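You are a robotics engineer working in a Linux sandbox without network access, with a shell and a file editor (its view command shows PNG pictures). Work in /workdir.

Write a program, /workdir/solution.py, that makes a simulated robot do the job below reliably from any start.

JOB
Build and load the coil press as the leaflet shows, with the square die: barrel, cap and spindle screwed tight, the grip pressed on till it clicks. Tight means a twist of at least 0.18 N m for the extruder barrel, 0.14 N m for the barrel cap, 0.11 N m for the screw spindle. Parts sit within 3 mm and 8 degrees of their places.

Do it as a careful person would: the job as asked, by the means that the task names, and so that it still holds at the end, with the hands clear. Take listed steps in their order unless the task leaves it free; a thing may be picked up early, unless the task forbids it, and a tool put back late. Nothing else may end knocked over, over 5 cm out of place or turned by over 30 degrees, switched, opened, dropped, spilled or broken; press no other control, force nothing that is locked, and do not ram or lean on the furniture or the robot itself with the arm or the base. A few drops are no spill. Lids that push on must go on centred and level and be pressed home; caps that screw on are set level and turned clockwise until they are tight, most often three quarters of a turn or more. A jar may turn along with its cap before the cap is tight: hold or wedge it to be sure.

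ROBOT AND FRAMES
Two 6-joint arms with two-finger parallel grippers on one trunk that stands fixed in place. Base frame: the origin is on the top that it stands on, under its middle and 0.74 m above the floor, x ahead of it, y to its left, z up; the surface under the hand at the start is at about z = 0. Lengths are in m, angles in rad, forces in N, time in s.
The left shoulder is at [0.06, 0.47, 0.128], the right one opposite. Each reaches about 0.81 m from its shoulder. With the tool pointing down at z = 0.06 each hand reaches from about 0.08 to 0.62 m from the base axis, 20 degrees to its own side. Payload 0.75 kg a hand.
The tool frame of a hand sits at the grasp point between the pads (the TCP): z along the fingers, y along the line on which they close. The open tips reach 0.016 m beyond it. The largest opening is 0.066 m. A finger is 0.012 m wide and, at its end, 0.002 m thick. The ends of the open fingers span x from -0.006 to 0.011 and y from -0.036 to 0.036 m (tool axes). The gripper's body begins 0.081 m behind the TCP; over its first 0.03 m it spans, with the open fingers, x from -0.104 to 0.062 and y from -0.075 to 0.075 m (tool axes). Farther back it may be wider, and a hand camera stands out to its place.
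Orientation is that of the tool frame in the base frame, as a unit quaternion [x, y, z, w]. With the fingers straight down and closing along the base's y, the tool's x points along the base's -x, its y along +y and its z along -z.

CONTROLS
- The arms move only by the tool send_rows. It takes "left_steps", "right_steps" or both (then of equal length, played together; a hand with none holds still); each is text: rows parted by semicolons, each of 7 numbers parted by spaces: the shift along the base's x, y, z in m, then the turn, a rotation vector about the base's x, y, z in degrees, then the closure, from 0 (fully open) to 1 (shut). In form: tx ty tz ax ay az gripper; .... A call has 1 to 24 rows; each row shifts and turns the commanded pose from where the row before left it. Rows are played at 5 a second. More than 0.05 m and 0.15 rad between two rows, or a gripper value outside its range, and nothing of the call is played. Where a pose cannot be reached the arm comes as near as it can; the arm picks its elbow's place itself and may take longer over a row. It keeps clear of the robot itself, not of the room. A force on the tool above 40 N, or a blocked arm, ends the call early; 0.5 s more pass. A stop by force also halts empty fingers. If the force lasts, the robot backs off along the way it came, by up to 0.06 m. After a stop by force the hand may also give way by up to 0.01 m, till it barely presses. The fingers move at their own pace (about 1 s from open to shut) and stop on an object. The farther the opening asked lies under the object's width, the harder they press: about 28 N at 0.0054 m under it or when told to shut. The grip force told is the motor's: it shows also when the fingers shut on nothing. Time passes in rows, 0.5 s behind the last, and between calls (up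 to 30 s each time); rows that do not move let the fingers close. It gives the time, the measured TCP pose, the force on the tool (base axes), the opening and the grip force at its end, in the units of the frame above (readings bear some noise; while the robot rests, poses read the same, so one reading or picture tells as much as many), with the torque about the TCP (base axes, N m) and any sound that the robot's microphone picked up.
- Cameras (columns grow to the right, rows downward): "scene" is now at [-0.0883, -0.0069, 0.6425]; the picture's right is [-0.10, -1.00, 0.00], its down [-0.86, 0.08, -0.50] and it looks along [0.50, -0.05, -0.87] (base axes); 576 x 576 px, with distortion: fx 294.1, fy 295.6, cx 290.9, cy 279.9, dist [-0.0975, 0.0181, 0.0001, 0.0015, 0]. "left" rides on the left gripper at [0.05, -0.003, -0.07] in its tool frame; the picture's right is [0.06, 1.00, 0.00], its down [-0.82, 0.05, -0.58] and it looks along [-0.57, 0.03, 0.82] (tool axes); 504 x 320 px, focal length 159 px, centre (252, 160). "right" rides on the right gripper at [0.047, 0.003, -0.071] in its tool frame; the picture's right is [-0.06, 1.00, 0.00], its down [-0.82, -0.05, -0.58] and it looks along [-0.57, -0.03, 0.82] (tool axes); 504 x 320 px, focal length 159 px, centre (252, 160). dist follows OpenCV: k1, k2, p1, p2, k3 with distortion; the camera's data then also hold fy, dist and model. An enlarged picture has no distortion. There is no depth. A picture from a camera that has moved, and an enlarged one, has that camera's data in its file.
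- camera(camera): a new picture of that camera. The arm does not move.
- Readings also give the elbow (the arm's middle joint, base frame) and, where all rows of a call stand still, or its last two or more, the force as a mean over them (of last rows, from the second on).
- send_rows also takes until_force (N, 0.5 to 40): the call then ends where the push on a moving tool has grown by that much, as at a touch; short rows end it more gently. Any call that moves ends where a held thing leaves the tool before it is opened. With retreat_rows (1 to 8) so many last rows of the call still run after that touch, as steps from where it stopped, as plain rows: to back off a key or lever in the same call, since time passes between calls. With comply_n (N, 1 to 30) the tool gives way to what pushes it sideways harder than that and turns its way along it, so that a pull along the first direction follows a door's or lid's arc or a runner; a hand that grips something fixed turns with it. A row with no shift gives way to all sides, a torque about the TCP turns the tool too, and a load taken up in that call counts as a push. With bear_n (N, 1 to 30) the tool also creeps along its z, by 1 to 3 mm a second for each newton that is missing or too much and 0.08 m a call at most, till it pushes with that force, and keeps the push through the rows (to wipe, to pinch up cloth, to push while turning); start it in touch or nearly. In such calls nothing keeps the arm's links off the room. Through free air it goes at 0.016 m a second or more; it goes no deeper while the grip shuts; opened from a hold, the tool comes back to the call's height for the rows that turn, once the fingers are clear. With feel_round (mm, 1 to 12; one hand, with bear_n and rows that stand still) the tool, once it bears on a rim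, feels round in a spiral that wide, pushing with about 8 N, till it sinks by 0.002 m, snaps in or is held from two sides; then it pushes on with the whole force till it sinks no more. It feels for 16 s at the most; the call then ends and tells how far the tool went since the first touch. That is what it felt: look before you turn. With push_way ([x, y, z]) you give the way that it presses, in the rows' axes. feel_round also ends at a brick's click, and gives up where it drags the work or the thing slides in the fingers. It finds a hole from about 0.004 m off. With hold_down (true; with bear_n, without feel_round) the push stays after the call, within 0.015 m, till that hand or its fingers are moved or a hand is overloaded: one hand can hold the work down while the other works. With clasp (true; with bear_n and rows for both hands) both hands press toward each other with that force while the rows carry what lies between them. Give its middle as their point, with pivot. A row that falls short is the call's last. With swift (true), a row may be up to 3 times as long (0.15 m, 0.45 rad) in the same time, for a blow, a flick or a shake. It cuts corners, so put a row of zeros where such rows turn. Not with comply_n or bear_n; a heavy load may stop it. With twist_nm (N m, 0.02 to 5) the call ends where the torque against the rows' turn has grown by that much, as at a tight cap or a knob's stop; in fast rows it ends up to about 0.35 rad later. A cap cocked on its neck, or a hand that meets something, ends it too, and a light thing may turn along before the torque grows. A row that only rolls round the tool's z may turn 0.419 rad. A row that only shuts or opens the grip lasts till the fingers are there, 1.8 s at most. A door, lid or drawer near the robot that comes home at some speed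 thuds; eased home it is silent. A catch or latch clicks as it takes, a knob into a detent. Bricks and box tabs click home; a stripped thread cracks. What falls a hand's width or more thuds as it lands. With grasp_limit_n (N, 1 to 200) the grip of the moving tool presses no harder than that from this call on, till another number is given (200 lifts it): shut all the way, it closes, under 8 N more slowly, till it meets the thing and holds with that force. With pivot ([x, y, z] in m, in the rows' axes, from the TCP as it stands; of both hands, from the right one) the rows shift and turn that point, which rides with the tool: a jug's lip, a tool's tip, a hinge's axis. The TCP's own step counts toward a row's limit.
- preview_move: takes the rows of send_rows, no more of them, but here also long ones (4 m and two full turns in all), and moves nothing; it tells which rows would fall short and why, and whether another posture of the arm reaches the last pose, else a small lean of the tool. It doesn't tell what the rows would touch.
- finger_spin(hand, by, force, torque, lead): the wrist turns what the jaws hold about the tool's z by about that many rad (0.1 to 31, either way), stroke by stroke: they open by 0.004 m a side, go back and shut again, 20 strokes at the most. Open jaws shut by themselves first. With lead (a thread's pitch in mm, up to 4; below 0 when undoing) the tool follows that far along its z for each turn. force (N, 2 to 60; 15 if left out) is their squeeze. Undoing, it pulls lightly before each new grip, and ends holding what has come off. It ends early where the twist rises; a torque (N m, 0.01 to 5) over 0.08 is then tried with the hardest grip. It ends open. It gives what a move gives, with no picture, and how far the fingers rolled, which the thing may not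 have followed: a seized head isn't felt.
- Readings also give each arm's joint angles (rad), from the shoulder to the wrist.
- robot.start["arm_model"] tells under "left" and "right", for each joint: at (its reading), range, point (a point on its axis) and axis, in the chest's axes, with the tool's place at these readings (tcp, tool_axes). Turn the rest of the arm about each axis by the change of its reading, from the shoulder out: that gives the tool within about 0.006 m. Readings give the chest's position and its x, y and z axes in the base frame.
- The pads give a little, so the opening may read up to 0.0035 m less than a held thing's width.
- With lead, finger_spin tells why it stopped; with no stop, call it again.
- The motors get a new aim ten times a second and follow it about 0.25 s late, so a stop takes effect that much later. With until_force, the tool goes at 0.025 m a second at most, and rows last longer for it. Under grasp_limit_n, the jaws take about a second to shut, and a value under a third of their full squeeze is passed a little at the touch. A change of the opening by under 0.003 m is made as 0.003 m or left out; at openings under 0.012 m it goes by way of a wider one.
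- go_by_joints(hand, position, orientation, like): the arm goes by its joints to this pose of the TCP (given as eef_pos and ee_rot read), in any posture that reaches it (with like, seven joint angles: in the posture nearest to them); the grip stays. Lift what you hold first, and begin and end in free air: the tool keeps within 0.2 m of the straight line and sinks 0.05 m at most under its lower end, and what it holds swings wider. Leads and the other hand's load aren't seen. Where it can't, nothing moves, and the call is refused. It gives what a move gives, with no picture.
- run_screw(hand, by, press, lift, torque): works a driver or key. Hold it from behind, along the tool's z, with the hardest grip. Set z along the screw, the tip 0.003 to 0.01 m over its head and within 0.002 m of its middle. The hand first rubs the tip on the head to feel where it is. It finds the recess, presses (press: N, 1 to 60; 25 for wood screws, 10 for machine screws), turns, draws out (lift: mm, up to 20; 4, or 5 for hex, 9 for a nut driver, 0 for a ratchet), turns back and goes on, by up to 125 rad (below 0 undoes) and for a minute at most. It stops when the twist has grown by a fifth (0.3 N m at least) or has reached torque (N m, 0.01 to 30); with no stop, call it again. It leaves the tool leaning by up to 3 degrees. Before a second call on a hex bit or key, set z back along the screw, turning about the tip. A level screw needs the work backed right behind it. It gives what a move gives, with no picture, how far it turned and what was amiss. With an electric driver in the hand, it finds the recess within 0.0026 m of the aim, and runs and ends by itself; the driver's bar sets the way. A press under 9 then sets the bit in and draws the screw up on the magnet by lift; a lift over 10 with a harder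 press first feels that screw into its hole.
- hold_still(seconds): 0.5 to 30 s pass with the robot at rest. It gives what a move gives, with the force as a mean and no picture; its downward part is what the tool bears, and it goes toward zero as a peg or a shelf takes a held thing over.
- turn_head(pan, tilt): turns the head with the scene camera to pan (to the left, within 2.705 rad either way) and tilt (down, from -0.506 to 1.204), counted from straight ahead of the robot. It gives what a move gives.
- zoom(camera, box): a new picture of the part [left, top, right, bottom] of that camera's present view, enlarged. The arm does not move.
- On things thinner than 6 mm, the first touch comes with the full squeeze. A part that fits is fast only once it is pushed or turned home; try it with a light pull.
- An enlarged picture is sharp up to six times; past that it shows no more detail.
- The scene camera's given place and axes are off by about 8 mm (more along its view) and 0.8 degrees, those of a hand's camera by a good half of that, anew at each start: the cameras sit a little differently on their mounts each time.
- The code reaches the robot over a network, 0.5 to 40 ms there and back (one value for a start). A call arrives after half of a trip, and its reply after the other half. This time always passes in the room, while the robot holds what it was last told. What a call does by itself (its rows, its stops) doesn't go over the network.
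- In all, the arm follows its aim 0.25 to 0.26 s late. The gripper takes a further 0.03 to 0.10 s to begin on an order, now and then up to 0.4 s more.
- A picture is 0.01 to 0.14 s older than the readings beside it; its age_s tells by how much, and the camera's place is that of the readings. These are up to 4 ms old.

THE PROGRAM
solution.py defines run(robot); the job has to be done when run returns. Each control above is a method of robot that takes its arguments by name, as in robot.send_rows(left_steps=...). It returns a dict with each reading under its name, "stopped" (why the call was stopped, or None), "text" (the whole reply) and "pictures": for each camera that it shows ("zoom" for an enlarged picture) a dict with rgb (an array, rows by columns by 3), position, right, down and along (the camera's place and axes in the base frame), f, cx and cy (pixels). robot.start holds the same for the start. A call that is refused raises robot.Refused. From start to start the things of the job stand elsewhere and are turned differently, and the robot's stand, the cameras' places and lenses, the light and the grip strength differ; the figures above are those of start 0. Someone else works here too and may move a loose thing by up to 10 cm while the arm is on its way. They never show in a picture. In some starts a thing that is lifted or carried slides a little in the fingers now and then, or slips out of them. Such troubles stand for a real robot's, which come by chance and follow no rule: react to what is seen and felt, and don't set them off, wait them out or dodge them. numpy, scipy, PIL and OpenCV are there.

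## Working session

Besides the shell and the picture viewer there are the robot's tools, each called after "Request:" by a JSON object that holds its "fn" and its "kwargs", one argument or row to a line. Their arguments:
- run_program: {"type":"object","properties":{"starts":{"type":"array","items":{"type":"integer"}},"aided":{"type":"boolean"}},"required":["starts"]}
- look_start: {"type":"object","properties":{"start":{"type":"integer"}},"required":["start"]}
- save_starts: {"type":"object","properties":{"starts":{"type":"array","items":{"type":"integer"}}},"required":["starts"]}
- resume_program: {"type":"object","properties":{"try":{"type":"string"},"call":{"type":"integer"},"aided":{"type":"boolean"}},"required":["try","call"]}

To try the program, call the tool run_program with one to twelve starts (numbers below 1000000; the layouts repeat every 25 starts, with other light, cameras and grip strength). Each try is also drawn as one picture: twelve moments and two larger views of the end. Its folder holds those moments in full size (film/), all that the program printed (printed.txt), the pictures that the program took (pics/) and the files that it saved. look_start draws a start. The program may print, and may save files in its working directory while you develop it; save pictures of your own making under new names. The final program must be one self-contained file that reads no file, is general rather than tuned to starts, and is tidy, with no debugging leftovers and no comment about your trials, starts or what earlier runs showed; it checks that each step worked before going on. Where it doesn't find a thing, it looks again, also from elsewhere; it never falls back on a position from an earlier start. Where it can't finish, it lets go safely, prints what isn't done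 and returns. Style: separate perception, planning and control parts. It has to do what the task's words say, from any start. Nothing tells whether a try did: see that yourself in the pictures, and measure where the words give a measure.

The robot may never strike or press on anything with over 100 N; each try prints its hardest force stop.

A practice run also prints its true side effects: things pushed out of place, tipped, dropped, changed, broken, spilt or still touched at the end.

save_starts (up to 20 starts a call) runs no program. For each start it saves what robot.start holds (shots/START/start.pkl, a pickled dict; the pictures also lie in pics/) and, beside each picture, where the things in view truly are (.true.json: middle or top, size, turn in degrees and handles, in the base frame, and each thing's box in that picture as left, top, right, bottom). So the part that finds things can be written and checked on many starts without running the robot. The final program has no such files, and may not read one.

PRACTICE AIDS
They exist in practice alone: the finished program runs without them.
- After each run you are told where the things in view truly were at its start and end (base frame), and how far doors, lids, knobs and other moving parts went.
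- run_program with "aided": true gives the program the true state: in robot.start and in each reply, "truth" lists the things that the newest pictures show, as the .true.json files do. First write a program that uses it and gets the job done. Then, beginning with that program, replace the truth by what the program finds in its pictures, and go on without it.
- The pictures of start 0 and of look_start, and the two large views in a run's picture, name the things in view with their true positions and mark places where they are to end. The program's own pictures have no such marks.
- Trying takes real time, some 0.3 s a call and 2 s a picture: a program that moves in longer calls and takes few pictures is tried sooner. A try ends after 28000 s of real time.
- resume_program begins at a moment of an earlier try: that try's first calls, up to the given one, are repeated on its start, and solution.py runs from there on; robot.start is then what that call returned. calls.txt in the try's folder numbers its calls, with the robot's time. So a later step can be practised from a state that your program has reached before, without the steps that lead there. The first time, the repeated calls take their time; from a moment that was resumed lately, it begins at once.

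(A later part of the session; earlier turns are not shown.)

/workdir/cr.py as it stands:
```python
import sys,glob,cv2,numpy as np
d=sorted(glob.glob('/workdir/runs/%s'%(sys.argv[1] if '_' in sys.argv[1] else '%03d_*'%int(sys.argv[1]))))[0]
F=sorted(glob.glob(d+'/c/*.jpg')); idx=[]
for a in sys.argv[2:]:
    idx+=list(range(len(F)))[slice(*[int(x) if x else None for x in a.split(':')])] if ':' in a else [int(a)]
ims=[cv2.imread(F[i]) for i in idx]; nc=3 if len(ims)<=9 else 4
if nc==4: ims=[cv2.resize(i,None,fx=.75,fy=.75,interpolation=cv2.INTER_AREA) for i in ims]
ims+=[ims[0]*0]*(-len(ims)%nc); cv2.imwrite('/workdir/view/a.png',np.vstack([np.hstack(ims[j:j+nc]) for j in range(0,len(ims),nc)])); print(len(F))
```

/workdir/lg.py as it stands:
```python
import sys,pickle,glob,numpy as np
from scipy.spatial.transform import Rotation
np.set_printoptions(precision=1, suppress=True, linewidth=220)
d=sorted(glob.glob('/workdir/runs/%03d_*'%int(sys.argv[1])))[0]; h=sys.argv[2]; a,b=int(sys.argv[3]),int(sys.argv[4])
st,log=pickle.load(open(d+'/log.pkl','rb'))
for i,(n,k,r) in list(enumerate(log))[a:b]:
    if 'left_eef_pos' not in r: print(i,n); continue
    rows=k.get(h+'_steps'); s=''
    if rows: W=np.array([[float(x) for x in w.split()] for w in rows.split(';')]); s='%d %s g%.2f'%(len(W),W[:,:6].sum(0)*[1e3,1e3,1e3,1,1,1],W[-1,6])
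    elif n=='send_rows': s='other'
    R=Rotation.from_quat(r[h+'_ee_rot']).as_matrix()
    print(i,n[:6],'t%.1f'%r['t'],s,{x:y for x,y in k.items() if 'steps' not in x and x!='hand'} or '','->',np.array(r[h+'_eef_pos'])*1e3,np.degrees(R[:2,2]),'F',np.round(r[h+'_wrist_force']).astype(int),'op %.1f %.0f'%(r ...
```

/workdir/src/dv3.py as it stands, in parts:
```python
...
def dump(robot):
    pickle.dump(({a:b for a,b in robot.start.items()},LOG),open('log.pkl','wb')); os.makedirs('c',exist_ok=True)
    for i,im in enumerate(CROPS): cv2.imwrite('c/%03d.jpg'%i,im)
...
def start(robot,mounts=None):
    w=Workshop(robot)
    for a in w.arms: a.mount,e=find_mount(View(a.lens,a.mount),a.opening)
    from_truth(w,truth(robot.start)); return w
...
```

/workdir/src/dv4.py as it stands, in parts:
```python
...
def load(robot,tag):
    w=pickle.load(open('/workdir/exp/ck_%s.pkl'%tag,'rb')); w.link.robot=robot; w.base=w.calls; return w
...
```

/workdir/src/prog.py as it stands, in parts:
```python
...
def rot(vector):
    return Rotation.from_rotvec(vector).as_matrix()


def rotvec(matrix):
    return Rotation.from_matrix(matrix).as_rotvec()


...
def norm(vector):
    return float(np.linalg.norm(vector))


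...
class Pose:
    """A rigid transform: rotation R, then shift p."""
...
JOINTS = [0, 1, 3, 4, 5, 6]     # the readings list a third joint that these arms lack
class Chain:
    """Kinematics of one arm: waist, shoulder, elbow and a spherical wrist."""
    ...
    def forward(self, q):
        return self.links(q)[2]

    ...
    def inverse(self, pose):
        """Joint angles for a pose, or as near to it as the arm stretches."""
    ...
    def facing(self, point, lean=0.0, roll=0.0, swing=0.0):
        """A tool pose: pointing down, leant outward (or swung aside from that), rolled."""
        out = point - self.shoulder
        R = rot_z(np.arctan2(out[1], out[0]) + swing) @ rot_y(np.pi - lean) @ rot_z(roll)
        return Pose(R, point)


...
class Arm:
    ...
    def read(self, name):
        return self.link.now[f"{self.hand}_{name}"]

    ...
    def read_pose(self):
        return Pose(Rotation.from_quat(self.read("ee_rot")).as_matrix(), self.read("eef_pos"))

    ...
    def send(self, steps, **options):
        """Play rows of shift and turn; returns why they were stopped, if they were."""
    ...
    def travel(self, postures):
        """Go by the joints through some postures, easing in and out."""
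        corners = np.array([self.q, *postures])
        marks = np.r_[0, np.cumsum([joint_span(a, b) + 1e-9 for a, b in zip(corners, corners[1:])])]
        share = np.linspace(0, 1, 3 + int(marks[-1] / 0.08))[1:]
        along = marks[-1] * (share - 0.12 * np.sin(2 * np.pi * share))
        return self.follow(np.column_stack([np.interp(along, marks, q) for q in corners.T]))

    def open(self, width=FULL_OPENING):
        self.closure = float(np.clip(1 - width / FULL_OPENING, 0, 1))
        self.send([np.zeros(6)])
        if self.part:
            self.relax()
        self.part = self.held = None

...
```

Request:
{"fn": "run_program", "kwargs": {
  "starts": [0],
  "aided": true
}}

```text
start 0: the program ran to its end; ended at 154 s after 82 calls; force stops 0; side effects: none; picture: runs/016_start0/film.png
truly, at the start (base frame, m): extruder stand middle [0.53, -0.075, 0.046], turned 90.0 degrees; sealing ring middle [0.49, -0.345, 0.023], turned 90.0 degrees; square die middle [0.58, -0.295, 0.023], turned 90.0 degrees; terracotta clay plug middle [0.366, 0.052, 0.018], turned -136.0 degrees; white clay plug middle [0.351, 0.12, 0.016], turned 93.0 degrees; extruder piston middle [0.573, 0.119, 0.022], turned -99.0 degrees; extruder barrel middle [0.436, -0.255, 0.037], turned -52.0 degrees; barrel cap middle [0.395, -0.042, 0.023], turned 157.0 degrees; screw spindle middle [0.446, 0.288, 0.012], turned 10.0 degrees; black hand grip middle [0.549, 0.27, 0.021], turned 152.0 degrees; coil press leaflet middle [0.207, -0.02, 0.133], turned 91.0 degrees; coil press ware board middle [0.51, -0.075, 0.02], turned 90.0 degrees; strap die middle [0.58, -0.225, 0.023], turned 90.0 degrees; teal t-shirt middle [0.382, 0.415, 0.035], its own corners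 (two of the hem, then the upper outer ends) [[0.462, 0.409, 0.002], [0.383, 0.389, 0.001], [0.364, 0.513, 0.001], [0.442, 0.342, 0.003]], the middle of its top edge [0.289, 0.467, 0.002], 18% lying open; round die middle [0.58, -0.365, 0.023], turned 90.0 degrees; blue towel middle [0.323, -0.541, 0.019], its own corners [[0.266, -0.623, 0.001], [0.216, -0.476, 0.002], [0.312, -0.466, 0.029], [0.437, -0.581, 0.001]], 25% lying open
truly, at the end (base frame, m): extruder stand middle [0.527, -0.077, 0.046], turned 90.0 degrees; sealing ring middle [0.488, -0.344, 0.023], turned 87.0 degrees; square die middle [0.528, -0.074, 0.084], turned 89.0 degrees; terracotta clay plug middle [0.366, 0.052, 0.018], turned -137.0 degrees; white clay plug middle [0.351, 0.12, 0.016], turned 93.0 degrees; extruder piston middle [0.572, 0.119, 0.022], turned -99.0 degrees; extruder barrel middle [0.439, -0.246, 0.037], turned 20.0 degrees; barrel cap middle [0.394, -0.042, 0.023], turned 157.0 degrees; screw spindle middle [0.446, 0.288, 0.012], turned 10.0 degrees; black hand grip middle [0.549, 0.27, 0.021], turned 152.0 degrees; coil press ware board middle [0.509, -0.075, 0.02], turned 90.0 degrees; strap die middle [0.579, -0.225, 0.023], turned 90.0 degrees; round die middle [0.579, -0.365, 0.023], turned 90.0 degrees; coil press leaflet middle [0.207, -0.02, 0.133], turned 91.0 degrees; teal t-shirt middle [0.382, 0.415, 0.035], its own corners (two of the hem, then the upper outer ends) [[0.462, 0.409, 0.002], [0.383, 0.389, 0.001], [0.364, 0.513, 0.001], [0.442, 0.342, 0.003]], the middle of its top edge [0.289, 0.467, 0.002], 18% lying open; folded teal t-shirt middle [0.545, 0.668, 0.031], turned 91.0 degrees
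right 7 7 [-0.7 -0.6  0.2  2.   0.3  0.1] [ 0.53 -0.07  0.01] 0.52
checkpoint cal0 call 22
sealing ring [ 488.14 -344.97   23.71] [-0.    0.01  1.  ] 0.87
off [ 0.12  0.33 -0.04] [ 0.07 -0.27  0.02] n 33
shut r t 88.2 [ 479.55 -344.18   34.26] [29.07 -0.42] F [-1.6, -3.1, 5.2] M [0.03, -0.07, -0.18] op 0.0555 3.3 
up r t 90.6 [ 478.45 -341.17   73.58] [29.31 -0.13] F [1.9, 0.0, -0.4] M [0.08, -0.02, 0.02] op 0.0292 0.1 stopped in row 5 (right hand): the held thing left the tool; the commanded pose is now the measured one
held [-2.04 -0.73 13.46] [-0.51 -0.01 -0.86] [-1.06 -4.74 22.57] [-0.49 -0.02 -0.87] 0.0292 0.18
held [-1.06 -4.74 22.57] [-0.49 -0.02 -0.87] [-3.54 -0.49 17.67] [-0.47  0.07 -0.88] 0.0 0.15
off [ 0.85  0.08 -1.81] [-0.07  0.14 -0.46] n 46
down [ 2.71  1.98 12.86] [ 0.55 -0.69  0.44] n 47
 r t 106.8 [522.19 -79.88  93.73] [21.37 18.26] F [7.4, 3.8, 15.8] M [-0.25, 0.27, -0.02] op 0.0 1.7 
push [ 3.1   2.02 12.48] [ 0.66 -0.88  0.2 ] n 48
 r t 107.9 [522.52 -79.82  93.31] [21.62 18.26] F [10.8, 7.7, 19.5] M [-0.21, 0.37, -0.07] op 0.0 1.7 
rel [-0.88  0.66 60.97] [ 0.01 -0.    1.  ] 32.3 0.43
checkpoint ring0 call 52
square die [ 578.57 -296.41   21.83] [-0.01  0.01  1.  ] 0.76
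off [-2.04  0.01 -1.8 ] [-0.46  0.85  0.62] n 64
shut r t 134.6 [ 573.86 -297.28   41.81] [26.75 11.53] F [-8.7, -3.1, 1.0] M [0.01, -0.23, -0.02] op 0.0355 28.1 
up r t 136.1 [ 572.51 -297.43   75.81] [26.08 11.71] F [0.3, -0.6, -9.6] M [0.16, -0.26, -0.01] op 0.0355 27.8 
held [ 6.15 -1.06 19.58] [-0.5   0.01 -0.86] [ 6.62 -0.3  19.46] [-0.51  0.   -0.86] 0.0355 0.79
held [ 6.62 -0.3  19.46] [-0.51  0.   -0.86] [ 6.63 -0.31 19.47] [-0.51  0.01 -0.86] 0.0355 0.78
off [-1.98 -0.13 -1.2 ] [-0.4   0.14 -0.16] n 76
down [-1.71  2.06  3.88] [0.12 0.09 0.21] n 77
 r t 149.5 [523.29 -74.47 103.15] [26.93 11.63] F [-4.6, -3.9, 3.2] M [-0.31, 0.22, -0.11] op 0.0355 28.1 
push [-1.52  2.21  3.69] [ 0.28  0.15 -0.  ] n 78
 r t 150.4 [523.49 -74.37 102.96] [26.91 11.67] F [4.8, 5.9, 10.3] M [-0.12, 0.35, -0.12] op 0.0355 28.0 
rel [ 1.82  2.14 68.04] [-0.13  0.05  0.99] 4.8 0.79
checkpoint die0 call 82
```

```bash
cd /workdir && python cr.py 16 9:20; python lg.py 16 right 23 82 | cut -c1-170
```

```text
18
23 send_r t74.7 14 [ 23.2 -42.6 -46.5 -16.4  -1.1  29.9] g0.00  -> [ 506.7 -342.4  105.9] [ 0.5 -2.1] F [-16  -4  -2] op 65.9 0 
24 send_r t75.4 1 [0. 0. 0. 0. 0. 0.] g0.00  -> [ 506.9 -342.4  106. ] [ 0.5 -2.1] F [-11  -4  -1] op 65.9 0 
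25 zoom
26 send_r t80.4 21 [-40.9   4.  -32.9   5.2 -32.5 -11.5] g0.00  -> [ 465.4 -339.3   72.3] [30.5  0. ] F [-12  -4   1] op 65.9 0 
27 send_r t81.7 4 [ 18.7  -3.4 -29.4  -0.2   0.2  -0.2] g0.00  -> [ 485.6 -339.2   45.9] [30.7  0.1] F [-11  -5   4] op 65.9 0 
28 send_r t82.6 2 [ -4.5  -3.7 -13.1  -0.6   1.3   0.3] g0.00  -> [ 486.8 -342.9   39.1] [30.3  0.1] F [-5 -4  8] op 65.5 0 
29 send_r t83.6 2 [-1.2  3.9 -1.3 -0.7  0.   1.4] g0.00  -> [ 487.4 -343.    38.6] [30.4 -0.3] F [ 1 -3  9] op 65.1 0 
30 send_r t84.5 2 [-1.3  2.1 -0.7  0.5  0.  -0.4] g0.00  -> [ 487.2 -342.8   38.6] [30.5 -0.4] F [ 8 -2 10] op 65.1 0 
31 send_r t85.4 2 [-1.2  2.1 -0.8  0.2  0.4  0.7] g0.00  -> [ 486.  -340.5   37.4] [30.3  0.3] F [10  0 10] op 65.1 0 
32 send_r t86.4 2 [-0.2 -1.4  0.1 -0.7 -0.1 -0.3] g0.00  -> [ 486.2 -340.5   37.8] [30.5  0. ] F [ 5 -4 10] op 65.1 0 
33 send_r t88.2 1 [0. 0. 0. 0. 0. 0.] g1.00 {'grasp_limit_n': 4} -> [ 480.8 -340.2   32.3] [29.4 -0.5] F [-2 -3  5] op 55.5 3 
34 send_r t90.6 5 [ 5.   1.5 58.4  0.8 -2.3 -0.1] g1.00  -> [ 480.2 -337.9   71.9] [29.7 -0.4] F [2 0 0] op 29.2 0 stopped in row 5 (right hand): the held thing left the 
35 zoom
36 zoom
37 send_r t96.3 24 [ 37.4 263.7  59.   -1.8   1.2  39.7] g1.00  -> [518.  -77.3 130. ] [22.4 17.8] F [-14 -12  -3] op 0.0 2 
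38 zoom
39 send_r t98.5 7 [  2.2  -6.1 -40.6   2.2   4.4  -9.3] g1.00  -> [520.3 -80.2  95.3] [21.6 16.6] F [2 2 6] op 0.0 2 
40 send_r t99.6 2 [-1.1  1.3 -0.5  0.6  0.5 -0.4] g1.00  -> [520.4 -79.9  94.2] [21.7 16.6] F [-4 -4  6] op 0.0 2 
41 send_r t100.5 2 [-0.6  0.6 -0.  -0.2 -0.1  0.9] g1.00  -> [520.4 -78.8  93.2] [21.3 17.1] F [ 0 -1  4] op 0.0 2 
42 send_r t101.5 2 [-0.4 -1.4 -0.7 -0.3  0.3 -0.4] g1.00  -> [520.7 -79.2  92.9] [21.5 16.9] F [-7 -6  1] op 0.0 2 
43 send_r t102.4 2 [-1.4  0.3 -0.5 -0.1  0.2  0.6] g1.00  -> [520.6 -79.1  92.9] [21.4 17. ] F [0 1 3] op 0.0 2 
44 send_r t103.3 2 [-0.8 -0.3 -0.5  0.1  0.4 -0.5] g1.00  -> [520.6 -79.2  93. ] [21.3 17.1] F [-2 -3  1] op 0.0 2 
45 send_r t104.3 2 [-0.8 -0.2 -0.3 -0.6 -0.2 -0.2] g1.00  -> [520.5 -79.2  93.1] [21.6 16.4] F [4 1 2] op 0.0 2 
46 send_r t106.8 10 [ -1.1   1.2 -19.3   0.1  -0.    0.9] g1.00  -> [522.1 -77.5  89.5] [22.  17.4] F [ 7  4 16] op 0.0 2 
47 send_r t107.9 3 [-0.9 -2.1 -4.5 -0.6  0.5 -0.3] g1.00  -> [522.4 -77.4  89.1] [22.3 17.4] F [11  8 20] op 0.0 2 
48 send_r t113.5 1 [0. 0. 0. 0. 0. 0.] g0.79  -> [522.9 -76.8  89.3] [22.4 17.6] F [ 7  4 16] op 5.2 0 
49 send_r t115.0 5 [-1.9 -2.2 63.2  1.6 -1.9 -0.2] g0.79  -> [511.3 -84.6  98.7] [20.1 15.5] F [ 1  1 -8] op 14.1 0 
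50 send_r t116.3 1 [0. 0. 0. 0. 0. 0.] g0.00  -> [510.8 -84.1 100.7] [19.9 15.5] F [ 5  4 -6] op 65.9 0 
51 zoom
52 send_r t120.7 18 [  52.1 -187.7  -19.3  -40.3    1.4   35.6] g0.00  -> [ 563.5 -268.1  110.1] [17.1 -6.7] F [0 1 3] op 65.9 0 
53 send_r t121.4 1 [0. 0. 0. 0. 0. 0.] g0.00  -> [ 563.4 -268.2  109.9] [17.1 -6.7] F [1 1 3] op 65.9 0 
54 zoom
55 send_r t125.1 15 [ -8.  -35.  -24.3  40.   -8.6 -44.2] g0.00  -> [ 554.9 -304.6   69.5] [26.7 11.2] F [16  5 -4] op 65.9 0 
56 send_r t126.5 4 [ 20.5  11.8 -36.   -0.6  -0.1   0.1] g0.00  -> [ 574.1 -295.1   47.2] [28. 11.] F [-12  -4   3] op 65.9 0 
57 send_r t127.4 2 [ 2.2 -1.2 -7.7  0.2  0.5 -0.2] g0.00  -> [ 576.5 -294.4   42. ] [27.8 11. ] F [-14  -4   2] op 65.9 0 
58 send_r t128.3 2 [-1.8 -0.2 -3.1 -0.1  0.7 -0. ] g0.00  -> [ 576.2 -293.9   39.8] [27.6 11.1] F [-7 -2  3] op 65.9 0 
59 send_r t129.2 2 [-0.5 -0.7 -0.5 -0.1  0.2  0. ] g0.00  -> [ 576.5 -295.2   39.4] [27.5 11. ] F [-3  0  2] op 65.9 0 
60 send_r t130.2 2 [-0.8  0.7 -0.3  0.2  0.3  0.1] g0.00  -> [ 574.7 -295.4   38.5] [26.9 11.2] F [-11  -3   1] op 65.9 0 
61 send_r t131.1 2 [ 2.3  1.3  2.  -0.2 -0.8 -0.2] g0.00  -> [ 575.7 -296.3   38.7] [27.2 10.5] F [-10  -4   3] op 65.9 0 
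62 send_r t132.0 2 [ 0.2  2.4  1.1  0.3 -0.1  0.6] g0.00  -> [ 576.7 -294.    39.4] [27.6 11. ] F [-5 -3  3] op 65.9 0 
63 send_r t133.0 2 [-1.8 -1.1 -0.6 -0.6  0.7  0.3] g0.00  -> [ 573.7 -294.5   37.7] [26.8 10.9] F [-14  -4   0] op 65.9 0 
64 send_r t134.6 1 [0. 0. 0. 0. 0. 0.] g1.00 {'grasp_limit_n': 200} -> [ 573.9 -294.3   37.8] [26.8 10.9] F [-9 -3  1] op 35.5 28 
65 send_r t136.1 5 [ 0.9 -0.4 56.9  0.6 -1.6 -0.5] g1.00  -> [ 573.  -295.    71.8] [26.2 10.9] F [  0  -1 -10] op 35.5 28 
66 zoom
67 send_r t140.6 18 [-50.4 222.   39.3   0.5  -0.1  -1.4] g1.00  -> [527.8 -72.1 132.1] [28.7 10.7] F [-2 -4  2] op 35.5 28 
68 zoom
69 send_r t142.4 6 [ -3.2  -5.3 -35.9  -0.7   1.5  -0. ] g1.00  -> [524.6 -75.8 102.4] [27.8 10.4] F [2 3 6] op 35.5 28 
70 send_r t143.4 2 [ 0.3  2.5 -0.3  0.5 -0.2  0.6] g1.00  -> [524.3 -73.8 100.9] [27.6 10.9] F [-2 -1  4] op 35.5 28 
71 send_r t144.3 2 [ 1.4 -0.3  0.8  0.2 -0.4 -0.4] g1.00  -> [525.6 -73.7 100.2] [28.  10.9] F [4 4 4] op 35.5 28 
72 send_r t145.2 2 [-2.2  0.9  0.  -0.7 -0.3 -0.2] g1.00  -> [526.5 -74.7  99.9] [28.5 10.5] F [5 2 4] op 35.5 28 
73 send_r t146.3 2 [-0.6  3.   5.3  0.5  0.4  0.4] g1.00  -> [524.8 -74.1  99.9] [28.  10.4] F [-6 -9 -2] op 35.5 28 
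74 send_r t147.2 2 [ 0.3  0.6  2.4  0.2  0.  -0.1] g1.00  -> [523.4 -74.4  99.6] [27.6 10.3] F [-12 -13  -4] op 35.5 28 
75 send_r t148.1 2 [ 2.2  0.4  3.5  0.2 -0.6 -0.3] g1.00  -> [523.3 -73.5 101.1] [27.8 10.3] F [-11 -12  -3] op 35.5 28 
76 send_r t149.5 4 [ -0.4  -1.7 -12.2  -0.1   0.6   0.5] g1.00  -> [523.5 -71.5 100.1] [27.8 10.9] F [-5 -4  3] op 35.5 28 
77 send_r t150.4 2 [-2.1 -3.2 -9.  -1.   1.  -0.4] g1.00  -> [523.7 -71.4  99.9] [27.8 11. ] F [ 5  6 10] op 35.5 28 
78 send_r t151.7 1 [0. 0. 0. 0. 0. 0.] g0.25  -> [523.2 -71.3  99.9] [27.6 10.9] F [1 2 1] op 49.6 0 
79 send_r t153.3 5 [-4.4 -0.2 63.1  1.7 -1.7  0. ] g0.25  -> [518.1 -76.1 123.7] [26.8  9.8] F [ 1  0 -7] op 49.6 0 
80 send_r t154.2 1 [0. 0. 0. 0. 0. 0.] g0.00  -> [517.8 -76.  124.6] [26.9  9.7] F [ 2 -1 -8] op 65.5 0 
81 zoom
```

View /workdir/view/a.png

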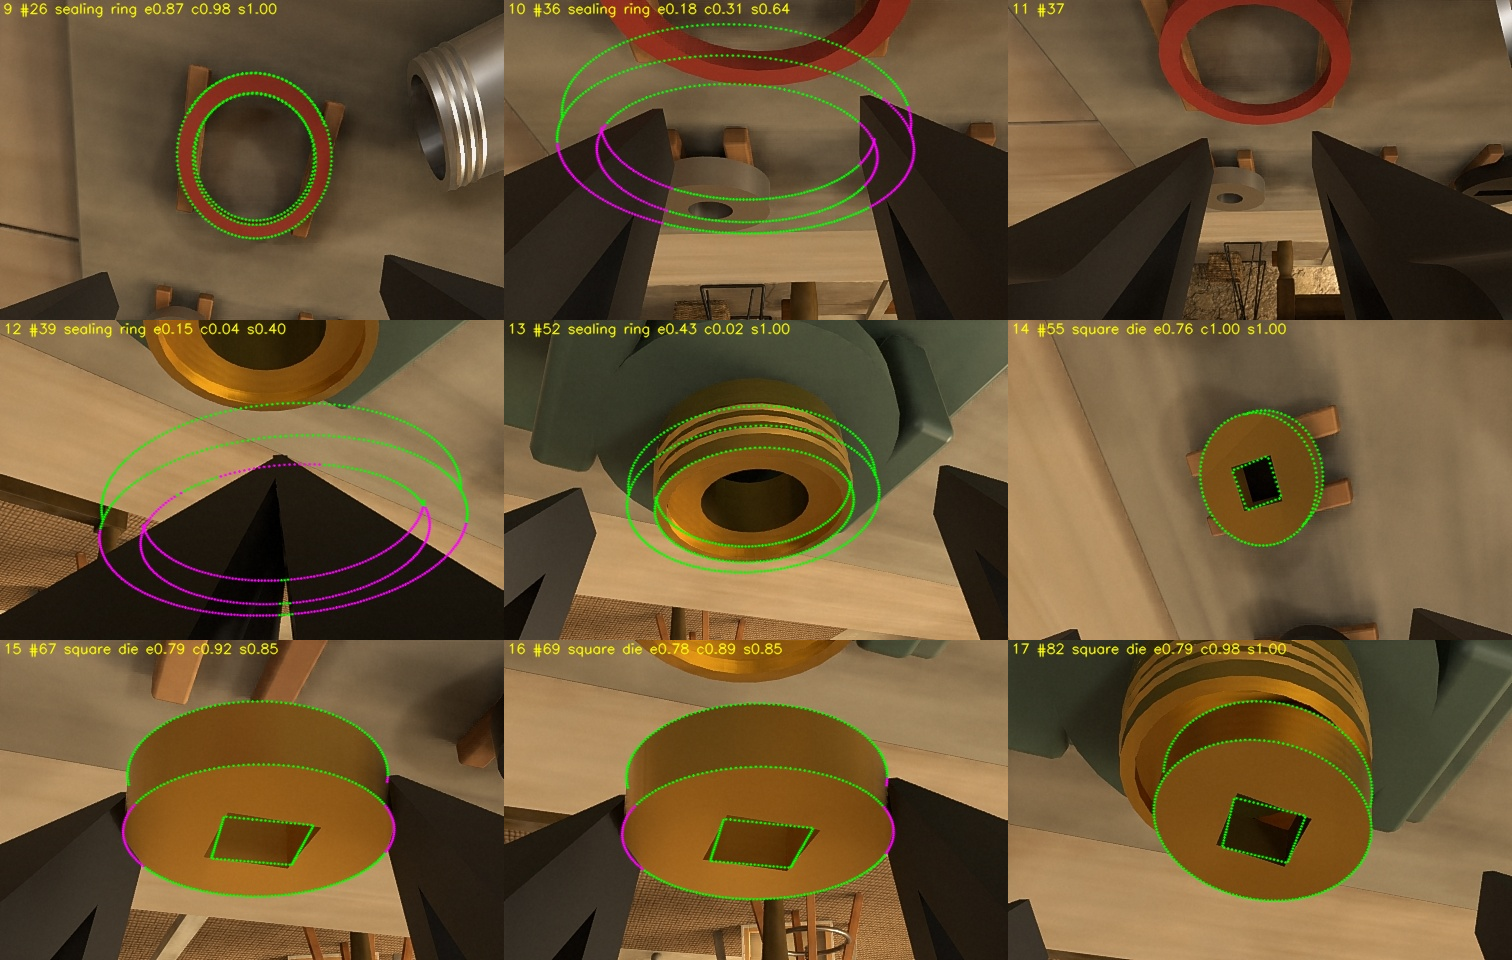

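```bash
cd /workdir && cat > jl.py <<'E'
import sys; sys.path.insert(0,'src')
from dv import *
np.set_printoptions(precision=1, suppress=True, linewidth=220, formatter={'float':lambda x:'%5.1f'%x})
d=sorted(glob.glob('/workdir/runs/%03d_*'%int(sys.argv[1])))[0]; h=sys.argv[2]; a,b=int(sys.argv[3]),int(sys.argv[4])
st,log=pickle.load(open(d+'/log.pkl','rb'))
ch=Chain(st if 'arm_model' in st else pickle.load(open('shots/0/start.pkl','rb')),h)
rp=lambda r:Pose(Rotation.from_quat(r[h+'_ee_rot']).as_matrix(),r[h+'_eef_pos'])
C=rp(st); pc=ch.inverse(C); pq=pc; pj=np.array(st[h+'_joint angles'])[JOINTS]
for i,(n,k,r) in enumerate(log):
    if 'left_eef_pos' not in r: continue
    for w in (k.get(h+'_steps') or '').split(';'):
        if w: v=np.array(w.split(),float); C=Pose(rot(np.radians(v[3:6]))@C.R,C.p+v[:3])
    if r['stopped']: C=rp(r)
    c=ch.inverse(C); q=ch.inverse(rp(r)); j=np.array(r[h+'_joint angles'])[JOINTS]
    if a<=i<b: print(i,'dc',(c-pc)*1e3,'dq',(q-pq)*1e3,'c-q',(c-q)*1e3,'j-q',(j-q)*1e3)
    pc,pq,pj=c,q,j
print(r[h+'_ee_rot'],r[h+'_eef_pos'],r[h+'_joint angles'])
E
python jl.py 16 right 52 77
```

```text
52 dc [-246.2  -6.9  34.3 -248.3 261.8 -934.5] dq [-246.2 -44.6  10.7 -232.9 280.3 -941.7] c-q [  3.6  -5.2  19.8 -24.9 -14.1  10.3] j-q [ -1.0   1.3  -3.2  -0.6   1.0  -1.7]
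53 dc [  0.0   0.0   0.0   0.0   0.0   0.0] dq [ -0.1  -0.4   1.3  -0.1  -0.9   0.2] c-q [  3.7  -4.9  18.5 -24.8 -13.2  10.1] j-q [ -0.9   1.6  -3.4  -0.5   1.9  -1.9]
55 dc [-165.1 -206.9 491.7 352.2 -637.9 614.8] dq [-165.2 -177.5 496.9 356.7 -637.5 597.1] c-q [  3.8 -34.3  13.3 -29.3 -13.5  27.8] j-q [ -0.7   0.1  -0.4   0.9   0.5  -3.0]
56 dc [ 14.9 124.7 -66.8 -27.6 -57.6  29.0] dq [ 12.7  89.2 -52.9 -28.7 -61.4  29.7] c-q [  5.9   1.2  -0.6 -28.2  -9.7  27.2] j-q [  0.6   0.9  -1.5  -3.5   0.9   3.3]
57 dc [ -5.8  20.4  -7.9  15.4  -4.5 -12.3] dq [ -0.9  17.2 -10.8   5.0  -2.2  -2.5] c-q [  1.1   4.4   2.3 -17.9 -12.0  17.3] j-q [ -0.5   1.7  -1.7   2.5   1.1  -3.2]
58 dc [ -0.0   4.2  -0.2   2.9   8.8  -0.6] dq [ -0.3   4.7  -0.9   8.3   0.3  -4.2] c-q [  1.4   4.0   2.9 -23.2  -3.5  20.9] j-q [ -0.2   0.1  -0.8  -0.7   0.8   0.0]
59 dc [ -1.1   0.0  -0.0   0.2   4.2  -2.0] dq [ -2.5   1.0  -1.1  -0.2   2.5  -4.2] c-q [  2.8   3.0   4.1 -22.9  -1.7  23.2] j-q [  0.3  -0.9   0.3   1.5   0.3  -0.7]
60 dc [ -0.0   0.0  -0.0   9.7   3.4  -7.5] dq [ -1.9  -0.4   0.7  13.9   9.7  -9.7] c-q [  4.7   3.5   3.4 -27.0  -8.0  25.4] j-q [ -0.8   1.5  -0.3   2.6   1.6  -5.0]
61 dc [  4.8  -0.1  -3.0 -22.5  -9.5  23.2] dq [  3.2   1.1  -2.8 -31.4   0.2  31.7] c-q [  6.4   2.3   3.2 -18.1 -17.6  17.0] j-q [ -0.9   0.4   0.5   1.0  -2.5  -2.7]
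62 dc [  0.9  -0.1  -2.6  19.0  -0.2 -22.6] dq [  1.7   0.2   1.5  11.8 -12.5 -10.6] c-q [  5.5   1.9  -0.9 -10.9  -5.3   5.0] j-q [ -0.7   0.2  -1.0   3.2   1.0  -6.1]
63 dc [  0.1   0.1  -4.1  -8.0  19.7  -0.2] dq [ -0.4  -0.2   0.3   4.7  17.2 -17.1] c-q [  5.9   2.2  -5.3 -23.5  -2.8  21.9] j-q [ -0.3   0.4  -1.3   0.5   1.8  -1.0]
64 dc [  0.0   0.0   0.0   0.0   0.0   0.0] dq [  0.5   0.5  -1.2  -1.7   0.5   3.9] c-q [  5.4   1.8  -4.2 -21.8  -3.3  18.0] j-q [ -0.8  -0.1  -1.1   4.2   1.3  -4.9]
65 dc [ -0.0 -95.9 -42.9 -15.0 108.2  24.1] dq [ -2.3 -53.8 -43.2  -4.6 108.8  13.5] c-q [  7.7 -40.4  -3.9 -32.3  -3.8  28.6] j-q [ -0.5   1.7   0.1  -0.2   0.6  -0.4]
67 dc [459.2 218.1 -497.8 -323.0 336.2 623.5] dq [461.3 185.3 -507.9 -345.4 332.8 643.0] c-q [  5.7  -7.5   6.3 -10.0  -0.4   9.1] j-q [  1.2  -0.6   0.1  -0.8   1.7   0.5]
69 dc [ -6.3  18.5  79.6  -1.4 -70.6  16.0] dq [ -3.6  11.9  73.3  -3.4 -67.4  16.3] c-q [  3.0  -1.0  12.6  -8.0  -3.7   8.8] j-q [ -1.2   1.5  -2.2   0.5   2.2  -3.7]
70 dc [  0.0   1.7   0.0   7.7 -11.6  -9.6] dq [ -0.3   3.5  -1.4  11.2  -6.1 -10.6] c-q [  3.4  -2.8  14.0 -11.5  -9.3   9.8] j-q [ -0.8  -0.0  -0.8  -1.7   1.2  -2.1]
71 dc [ -0.0   0.0  -0.1  -9.3  -4.2  13.0] dq [  0.4   0.9   3.7 -10.2 -10.3  13.0] c-q [  2.9  -3.7  10.2 -10.7  -3.1   9.9] j-q [ -1.3   0.0   1.4   1.5  -0.4  -1.1]
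72 dc [  8.9   0.1  -0.1 -20.1   9.1  16.6] dq [  2.0  -0.0   3.5 -18.9  -3.0  11.6] c-q [  9.8  -3.6   6.6 -11.9   9.0  14.9] j-q [ -1.3   0.1  -1.1   3.4   0.5  -3.6]
73 dc [ -0.0  -0.4 -18.7  21.4  14.6 -18.7] dq [  0.9   1.3  -6.1  10.6  12.3 -10.2] c-q [  8.8  -5.3  -6.1  -1.0  11.4   6.4] j-q [ -0.2  -1.3   4.0   2.8  -2.7  -4.4]
74 dc [ -0.0  -0.1  -7.7   3.2   6.1  -0.1] dq [  0.2  -0.4  -1.0   6.3   8.1  -1.7] c-q [  8.6  -5.0 -12.7  -4.2   9.4   8.0] j-q [ -0.5  -0.8   1.0   0.4  -0.8  -0.8]
75 dc [ -0.0  -0.1  -7.9  -8.5   0.1   7.9] dq [  2.3  -0.8  -2.3  -4.5   0.8   6.0] c-q [  6.3  -4.2 -18.3  -8.2   8.7   9.9] j-q [ -0.8   0.0   0.3   3.0   0.3  -2.8]
76 dc [ -5.2   7.9  24.5   8.2 -27.0  -9.4] dq [ -0.7   1.7   1.7   8.8 -12.0  -7.3] c-q [  1.8   1.9   4.5  -8.8  -6.3   7.9] j-q [ -0.1   2.3  -1.4   1.1   3.3  -1.5]Traceback (most recent call last):
  File "/workdir/jl.py", line 17, in <module>
    print(r[h+'_ee_rot'],r[h+'_eef_pos'],r[h+'_joint angles'])
          ~^^^^^^^^^^^^^
KeyError: 'right_ee_rot'
```

```bash
cd /workdir && sed -i '$d' jl.py && cat > solution.py <<'E'
import sys; sys.path.insert(0,'/workdir/src')
from dv4 import *
def run(robot):
    try:
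        w=start(robot); A,a=w.arms; ch=a.chain
        C=a.read_pose
        def cmd(q,rest=1):
            nonlocal C
            P=ch.forward(q); st=np.r_[P.p-C.p,rotvec(P.R@C.R.T)]; n=1+int(max(norm(st[:3])/.03,norm(st[3:])/.1)); a.send([st/n]*n+[np.zeros(6)]*rest); C=P
        q=ch.inverse(ch.facing(np.array([.53,-.075,.2]),.7)); cmd(q,3)
        for j,s,n in ((4,.002,10),(0,.001,8),(3,.002,8),(1,.004,12),(2,.003,9)):
            out=[]; q0=a.q; oth=[]
            for sg in [1]*n+[-1]*n+[1]*(n//2+2):
                q=q+sg*s*np.eye(6)[j]; cmd(q); out.append((a.q-q0)[j]*1e3); oth.append(np.abs(np.delete(a.q-q0,j)).max()*1e3)
            print(j,s,np.round(out,1).tolist()); print('   other',np.round(oth).astype(int).tolist())
        print(a.link.now['right_ee_rot'],a.link.now['right_eef_pos'])
    finally: dump(robot)
E
```

```text
(no output)
```

Request:
{"fn": "run_program", "kwargs": {
  "starts": [0],
  "aided": true
}}

```text
start 0: the program ran to its end; ended at 121 s after 128 calls; force stops 0; side effects: none; picture: runs/017_start0/film.png
truly, at the start (base frame, m): extruder stand middle [0.53, -0.075, 0.046], turned 90.0 degrees; sealing ring middle [0.49, -0.345, 0.023], turned 90.0 degrees; square die middle [0.58, -0.295, 0.023], turned 90.0 degrees; terracotta clay plug middle [0.366, 0.052, 0.018], turned -136.0 degrees; white clay plug middle [0.351, 0.12, 0.016], turned 93.0 degrees; extruder piston middle [0.573, 0.119, 0.022], turned -99.0 degrees; extruder barrel middle [0.436, -0.255, 0.037], turned -52.0 degrees; barrel cap middle [0.395, -0.042, 0.023], turned 157.0 degrees; screw spindle middle [0.446, 0.288, 0.012], turned 10.0 degrees; black hand grip middle [0.549, 0.27, 0.021], turned 152.0 degrees; coil press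 leaflet middle [0.207, -0.02, 0.133], turned 91.0 degrees; coil press ware board middle [0.51, -0.075, 0.02], turned 90.0 degrees; strap die middle [0.58, -0.225, 0.023], turned 90.0 degrees; teal t-shirt middle [0.382, 0.415, 0.035], its own corners (two of the hem, then the upper outer ends) [[0.462, 0.409, 0.002], [0.383, 0.389, 0.001], [0.364, 0.513, 0.001], [0.442, 0.342, 0.003]], the middle of its top edge [0.289, 0.467, 0.002], 18% lying open; round die middle [0.58, -0.365, 0.023], turned 90.0 degrees; blue towel middle [0.323, -0.541, 0.019], its own corners [[0.266, -0.623, 0.001], [0.216, -0.476, 0.002], [0.312, -0.466, 0.029], [0.437, -0.581, 0.001]], 25% lying open
truly, at the end (base frame, m): extruder stand middle [0.53, -0.075, 0.046], turned 90.0 degrees; sealing ring middle [0.49, -0.345, 0.023], turned 90.0 degrees; square die middle [0.58, -0.295, 0.023], turned 90.0 degrees; terracotta clay plug middle [0.366, 0.052, 0.018], turned -136.0 degrees; white clay plug middle [0.351, 0.12, 0.016], turned 93.0 degrees; extruder piston middle [0.573, 0.119, 0.022], turned -99.0 degrees; extruder barrel middle [0.436, -0.255, 0.037], turned -52.0 degrees; barrel cap middle [0.395, -0.042, 0.023], turned 157.0 degrees; screw spindle middle [0.446, 0.288, 0.012], turned 10.0 degrees; black hand grip middle [0.549, 0.27, 0.021], turned 152.0 degrees; coil press ware board middle [0.51, -0.075, 0.02], turned 90.0 degrees; strap die middle [0.58, -0.225, 0.023], turned 90.0 degrees; coil press leaflet middle [0.207, -0.02, 0.133], turned 91.0 degrees; round die middle [0.58, -0.365, 0.023], turned 90.0 degrees; teal t-shirt middle [0.382, 0.415, 0.035], its own corners (two of the hem, then the upper outer ends) [[0.462, 0.409, 0.002], [0.383, 0.389, 0.001],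 [0.364, 0.513, 0.001], [0.442, 0.342, 0.003]], the middle of its top edge [0.289, 0.467, 0.002], 18% lying open
4 0.002 [-2.6, -10.1, -3.8, -3.1, -3.3, -2.8, -2.6, 6.7, 7.3, 12.5, 13.0, 17.2, 10.2, 9.2, 9.2, 4.9, 4.9, 4.9, 5.2, 5.9, 7.1, 5.3, 4.9, 0.9, -0.2, 11.9, 13.0]
   other [3, 2, 2, 2, 2, 3, 2, 2, 3, 4, 5, 11, 11, 10, 10, 8, 9, 9, 10, 11, 13, 13, 12, 9, 7, 8, 9]
0 0.001 [-0.1, 0.0, -0.2, 0.1, 1.0, 2.0, 4.1, 4.4, 4.6, 5.0, 5.0, 4.2, 4.1, 4.7, 4.7, 2.4, 2.1, 2.0, 2.4, 2.4, 2.2, 3.9]
   other [0, 1, 2, 2, 4, 3, 3, 4, 5, 4, 5, 7, 7, 6, 7, 7, 5, 5, 8, 9, 8, 6]
3 0.002 [-0.1, 12.6, 12.6, 11.1, 11.1, 11.6, 11.5, 20.7, 20.8, 15.3, 16.4, 17.5, 15.8, 12.4, 12.4, 4.1, 4.0, 4.0, 9.3, 9.2, 11.6, 11.5]
   other [0, 4, 4, 3, 3, 4, 4, 2, 1, 10, 7, 5, 4, 5, 3, 2, 2, 2, 5, 5, 3, 3]
1 0.004 [0.5, 0.7, 3.0, 6.3, 12.6, 19.0, 19.1, 20.3, 20.2, 23.9, 33.6, 36.0, 36.3, 36.6, 36.8, 37.8, 37.2, 36.1, 36.1, 35.6, 35.0, 35.5, 34.4, 33.7, 33.2, 33.0, 32.2, 31.9, 30.7, 30.1, 30.7, 30.7]
   other [1, 2, 5, 5, 4, 8, 7, 9, 4, 9, 8, 8, 8, 8, 6, 4, 6, 7, 5, 8, 8, 9, 7, 10, 9, 8, 7, 7, 4, 7, 7, 7]
2 0.003 [0.1, 1.6, 6.3, 6.9, 8.8, 16.5, 15.9, 21.0, 23.4, 24.1, 23.2, 23.1, 23.6, 19.2, 15.6, 13.7, 11.0, -3.8, -2.8, -2.3, 6.6, 8.2, 18.5, 17.2]
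   other [4, 4, 7, 7, 3, 9, 1, 6, 5, 5, 2, 4, 5, 4, 5, 6, 7, 11, 10, 8, 10, 3, 3, 1]
[-0.329, 0.894, 0.118, 0.282] [0.5224, -0.0738, 0.1624]
```

```bash
cd /workdir && python jl.py 17 right 1 50 | sed 's/dc.*dq/dq/' | cut -c1-150
```

```text
1 dq [  0.3  -0.6   1.2  -1.9  -2.6   3.0] c-q [  5.0   4.6 -12.6 -25.1  -3.4  21.2] j-q [ -1.1  -0.4   0.1   0.9   1.3  -2.8]
2 dq [ -0.3   0.3   0.6   0.5  -7.5  -1.4] c-q [  5.3   4.3 -13.2 -25.6   6.1  22.5] j-q [ -0.8  -0.7  -0.5   0.4   1.8  -1.5]
3 dq [ -0.5   0.0  -1.0   2.9   6.3  -1.7] c-q [  5.8   4.2 -12.2 -28.6   1.8  24.2] j-q [ -0.3   1.3   0.5  -2.6   0.5   0.2]
4 dq [  0.0   0.5  -1.2  -0.0   0.7   0.1] c-q [  5.8   3.7 -11.0 -28.5   3.1  24.1] j-q [ -0.3   0.8  -0.3  -2.5  -0.2   0.1]
5 dq [ -0.1   0.3  -0.2   0.1  -0.1  -0.2] c-q [  5.9   3.4 -10.8 -28.6   5.3  24.3] j-q [ -0.2   0.4  -0.2  -2.6  -0.0   0.3]
6 dq [  0.7  -0.8   3.4  -2.5   0.5   2.5] c-q [  5.2   4.2 -14.2 -26.1   6.8  21.8] j-q [ -0.9   1.2  -3.5  -0.1   4.5  -2.2]
7 dq [ -0.1   0.3  -0.5   0.1   0.2  -0.2] c-q [  5.3   3.9 -13.7 -26.2   8.6  22.0] j-q [ -0.8   0.9  -3.0  -0.2   4.3  -2.0]
8 dq [ -0.2   2.1  -4.6   0.6   9.3  -1.5] c-q [  5.5   1.8  -9.1 -26.9   1.3  23.5] j-q [ -0.6   0.9   1.6  -0.9  -1.0  -0.5]
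9 dq [  0.0   0.5  -1.2  -0.0   0.7   0.1] c-q [  5.5   1.3  -7.9 -26.8   2.6  23.5] j-q [ -0.7   0.3   0.7  -0.8  -1.7  -0.5]
10 dq [  0.5   0.1  -0.5  -1.5   5.2   1.9] c-q [  5.0   1.2  -7.4 -25.3  -0.5  21.6] j-q [ -1.1   0.2   0.2   0.7   0.2  -2.4]
11 dq [ -0.1   0.3  -0.8   0.1   0.5  -0.2] c-q [  5.2   0.9  -6.7 -25.4  -3.0  21.7] j-q [ -1.0  -0.0   1.0   0.6   1.6  -2.3]
12 dq [ -0.3   1.8  -5.9   0.2   4.1  -0.3] c-q [  5.5  -0.9  -0.8 -25.6  -9.2  22.0] j-q [ -0.6  -0.8  -0.1   0.4   0.5  -2.0]
13 dq [  0.3   0.6  -0.4  -0.8  -7.0   1.8] c-q [  5.2  -1.5  -0.3 -24.8  -4.2  20.2] j-q [ -0.9   0.6   0.3   1.2   0.5  -3.8]
14 dq [  0.0   0.1   0.9   0.0  -1.0  -0.0] c-q [  5.2  -1.5  -1.2 -24.8  -5.2  20.3] j-q [ -0.9   0.5  -0.5   1.2   1.5  -3.7]
15 dq [  0.0   0.0   0.0   0.0   0.0   0.0] c-q [  5.2  -1.5  -1.2 -24.8  -7.2  20.3] j-q [ -0.9   0.5  -0.5   1.2   1.5  -3.7]
16 dq [ -0.5  -0.7   2.0   2.4  -4.4  -2.3] c-q [  5.7  -0.9  -3.2 -27.2  -4.9  22.6] j-q [ -0.4   1.2  -2.6  -1.2   3.8  -1.4]
17 dq [  0.0   0.6  -0.6  -0.0   0.0   0.0] c-q [  5.7  -1.5  -2.6 -27.2  -6.9  22.6] j-q [ -0.5   0.6  -2.0  -1.2   3.8  -1.4]
18 dq [  0.0   0.0   0.0   0.0   0.0   0.0] c-q [  5.7  -1.5  -2.6 -27.2  -8.9  22.6] j-q [ -0.5   0.6  -2.0  -1.2   3.8  -1.4]
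19 dq [  0.0   0.6  -0.9  -0.0   0.3   0.0] c-q [  5.7  -2.0  -1.7 -27.2 -11.2  22.5] j-q [ -0.5   0.0  -1.1  -1.2   3.5  -1.5]
20 dq [  0.0   0.5  -1.2  -0.0   0.7   0.1] c-q [  5.6  -2.5  -0.5 -27.1 -13.9  22.5] j-q [ -0.5   1.5  -1.9  -1.1   2.8  -1.5]
21 dq [  0.3   0.4  -1.7  -0.3   1.3   0.5] c-q [  5.3  -3.0   1.2 -26.8 -13.1  22.0] j-q [ -0.8   1.1  -0.2  -0.8   1.5  -2.0]
22 dq [  0.3   0.0   0.0  -1.1  -1.8   0.8] c-q [  5.0  -3.0   1.1 -25.7  -9.3  21.2] j-q [ -1.1   1.1  -0.2   0.3   0.4  -2.8]
23 dq [ -0.1   0.4   0.1   0.1  -0.4  -0.2] c-q [  5.1  -3.3   1.0 -25.9  -6.9  21.4] j-q [ -1.0   0.7  -0.3   0.1   0.8  -2.6]
24 dq [ -0.4   0.1   3.8   0.5  -3.9  -0.8] c-q [  5.6  -3.5  -2.8 -26.3  -0.9  22.2] j-q [ -0.6   0.6  -1.1  -0.3   2.8  -1.8]
25 dq [ -0.2  -0.2   1.3   0.2  -1.1  -0.3] c-q [  5.7  -3.3  -4.1 -26.5   2.2  22.4] j-q [ -0.4   0.8  -2.4  -0.5   3.9  -1.6]
26 dq [  0.8  -0.0  -0.5  -1.2  12.1   0.9] c-q [  5.0  -3.2  -3.6 -25.3  -7.9  21.5] j-q [ -1.2   0.8  -1.9   0.7   2.7  -2.5]
27 dq [ -0.3   0.6  -1.6   0.2   1.0  -0.3] c-q [  5.2  -3.8  -2.0 -25.5  -7.0  21.8] j-q [ -0.9   0.3  -1.4   0.5   1.7  -2.2]
28 dq [ -0.1   0.3  -0.5   0.1   0.2  -0.2] c-q [  6.4  -4.1  -1.6 -25.6  -7.1  22.0] j-q [ -0.8  -0.0  -0.9   0.4   1.5  -2.0]
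29 dq [  0.2   0.2  -0.7  -0.1   0.5   0.2] c-q [  7.2  -4.3  -0.9 -25.4  -7.6  21.8] j-q [ -0.9   1.7  -0.2   0.6   1.1  -2.2]
30 dq [ -0.3   0.6  -1.0   0.2   0.4  -0.3] c-q [  8.5  -4.9   0.1 -25.7  -8.0  22.1] j-q [ -0.7   1.1   0.8  -1.7   0.7  -1.9]
31 dq [  0.3   0.0   0.7  -0.2  -0.7   0.4] c-q [  9.2  -4.9  -0.5 -25.4  -7.3  21.7] j-q [ -1.0   1.1   0.1  -1.4   1.4  -2.3]
32 dq [  0.9   0.9  -2.1  -0.8   1.2   1.3] c-q [  9.3  -5.8   1.6 -24.6  -8.5  20.5] j-q [  0.1   0.2   2.3  -0.6   0.1  -2.5]
33 dq [  1.1  -1.0   2.9  -1.3  -4.3   0.8] c-q [  9.2  -4.9  -1.3 -23.3  -4.2  19.6] j-q [  0.1   1.2  -0.6  -0.3   2.5  -1.4]
34 dq [  2.1   1.3  -1.2   1.0  -0.0  -5.0] c-q [  8.1  -6.2  -0.1 -24.3  -4.1  24.7] j-q [ -0.1  -0.1   0.6   1.7   0.5  -1.3]
35 dq [  0.3   0.0   1.0  -0.2  -1.0   0.4] c-q [  8.8  -6.2  -1.0 -24.1  -3.2  24.3] j-q [ -0.3  -0.2  -0.4   1.9   1.5  -1.7]
36 dq [  0.1  -0.2   1.1  -0.1  -0.8   0.2] c-q [  7.7  -6.0  -2.1 -24.0  -2.3  24.2] j-q [ -0.5   0.1  -0.4   2.0   2.3  -1.8]
37 dq [  0.4  -0.4  -0.0  -0.4   0.4   0.6] c-q [  6.2  -5.6  -2.1 -23.6  -2.7  23.6] j-q [ -0.9   0.5  -0.4   2.4   1.9  -2.4]
38 dq [  0.0   0.0   0.3   0.0  -0.3  -0.0] c-q [  5.2  -5.6  -2.4 -23.6  -2.4  23.6] j-q [ -0.9   0.4  -0.7   2.4   2.3  -2.4]
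39 dq [ -0.8   1.2  -0.2   4.8   0.4  -4.8] c-q [  5.0  -6.8  -2.2 -28.4  -2.8  28.4] j-q [ -0.1  -0.8   1.5  -0.4  -1.2   0.4]
40 dq [ -0.1  -0.2   1.8  -5.1  -2.6   6.7] c-q [  4.2  -6.6  -4.0 -23.3  -0.2  21.7] j-q [  0.0  -0.5  -0.3  -0.3   1.4   0.7]
41 dq [  0.7   0.3  -0.3  -3.8   0.4   4.3] c-q [  2.5  -6.9  -3.7 -19.5  -0.6  17.4] j-q [ -0.7  -0.8   0.0   1.5   1.1  -3.6]
42 dq [  0.0   0.0   0.3   0.0  -0.3  -0.0] c-q [  1.5  -6.9  -4.0 -19.5  -0.3  17.4] j-q [ -0.7   0.2  -0.3   1.5   1.4  -3.6]
43 dq [ -2.4  -1.3   2.1   2.1  -0.7  -3.3] c-q [  2.9  -5.6  -6.0 -21.5   0.4  20.7] j-q [ -0.3   1.4  -0.3  -0.5   2.1  -0.3]
44 dq [ -0.3   1.1  -1.8   1.0   2.5  -0.7] c-q [  4.1  -6.7  -4.2 -22.6  -2.1  21.4] j-q [  0.0   0.3   1.5  -1.6  -0.4   0.4]
45 dq [ -0.1   0.3  -0.2   0.1  -0.1  -0.2] c-q [  5.3  -7.1  -4.0 -22.7  -2.0  21.5] j-q [  0.1   0.0   1.7  -1.7  -0.3   0.5]
46 dq [  0.4  -1.3   2.9  -1.1  -3.4   0.8] c-q [  5.9  -5.7  -6.9 -21.5   1.4  20.7] j-q [ -0.3   1.3  -1.2  -0.5   3.1  -0.3]
47 dq [  0.0   0.0   0.3   0.0  -0.3  -0.0] c-q [  6.9  -5.8  -7.2 -21.6   1.7  20.7] j-q [ -0.3   1.3  -1.5  -0.6   3.4  -0.3]
48 dq [ -0.1   0.3  -0.5   0.1   0.2  -0.2] c-q [  8.0  -6.1  -6.7 -21.7   1.5  20.9] j-q [ -0.1   1.0  -1.0  -0.7   3.2   1.9]
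49 dq [  1.6   0.6  -1.1   0.3   2.5  -0.4] c-q [  7.4  -6.6  -5.6 -21.9  -1.0  21.3] j-q [ -1.8   0.4   0.1   1.1   0.7  -2.7]
```

```bash
cd /workdir && cat > solution.py <<'E'
import sys; sys.path.insert(0,'/workdir/src')
from dv4 import *
def run(robot):
    try:
        w=start(robot); A,a=w.arms; ch=a.chain
        a.travel([ch.inverse(ch.facing(np.array([.53,-.075,.2]),.7))]); a.send([np.zeros(6)]*8)
        def test(tag,steps,**k):
            P0=a.read_pose; out=[]; js=[]; j0=np.array(a.read('joint angles'))[JOINTS]
            for s in steps:
                a.send(s,**k); out.append((a.read_pose.p-P0.p)*1e3); js.append((np.array(a.read('joint angles'))[JOINTS]-j0)*1e3)
            print(tag); 
            for r in np.array(out).T: print('  ',' '.join('%5.1f'%x for x in r))
            for r in np.array(js).T[[1,2,4]]: print('  j',' '.join('%5.0f'%x for x in r))
        z=np.zeros(6); e=np.eye(6)
        test('zero',[[z,z]]*6)
        test('tiny',[[e[0]*1e-5*(-1)**i,z] for i in range(12)])
        test('tinyrot',[[e[4]*1e-5*(-1)**i,z] for i in range(12)])
        test('down .5',[[-e[2]*.0005,z]]*20)
        test('down .5 norest',[[-e[2]*.0005]]*12)
        test('down .5 until',[[-e[2]*.0005,z]]*16,until_force=30)
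        test('away and back',[[e[2]*.03,z,z,-e[2]*.03,z,z]]*8)
        test('away and back slow',[[e[2]*.03,z,z]+[-e[2]*.003]*10+[z,z]]*8)
    finally: dump(robot)
E
```

```text
(no output)
```

Request:
{"fn": "resume_program", "kwargs": {
  "try": "017_start0",
  "call": 0,
  "aided": true
}}

```text
refused: call: 1 to 128 in that try
```

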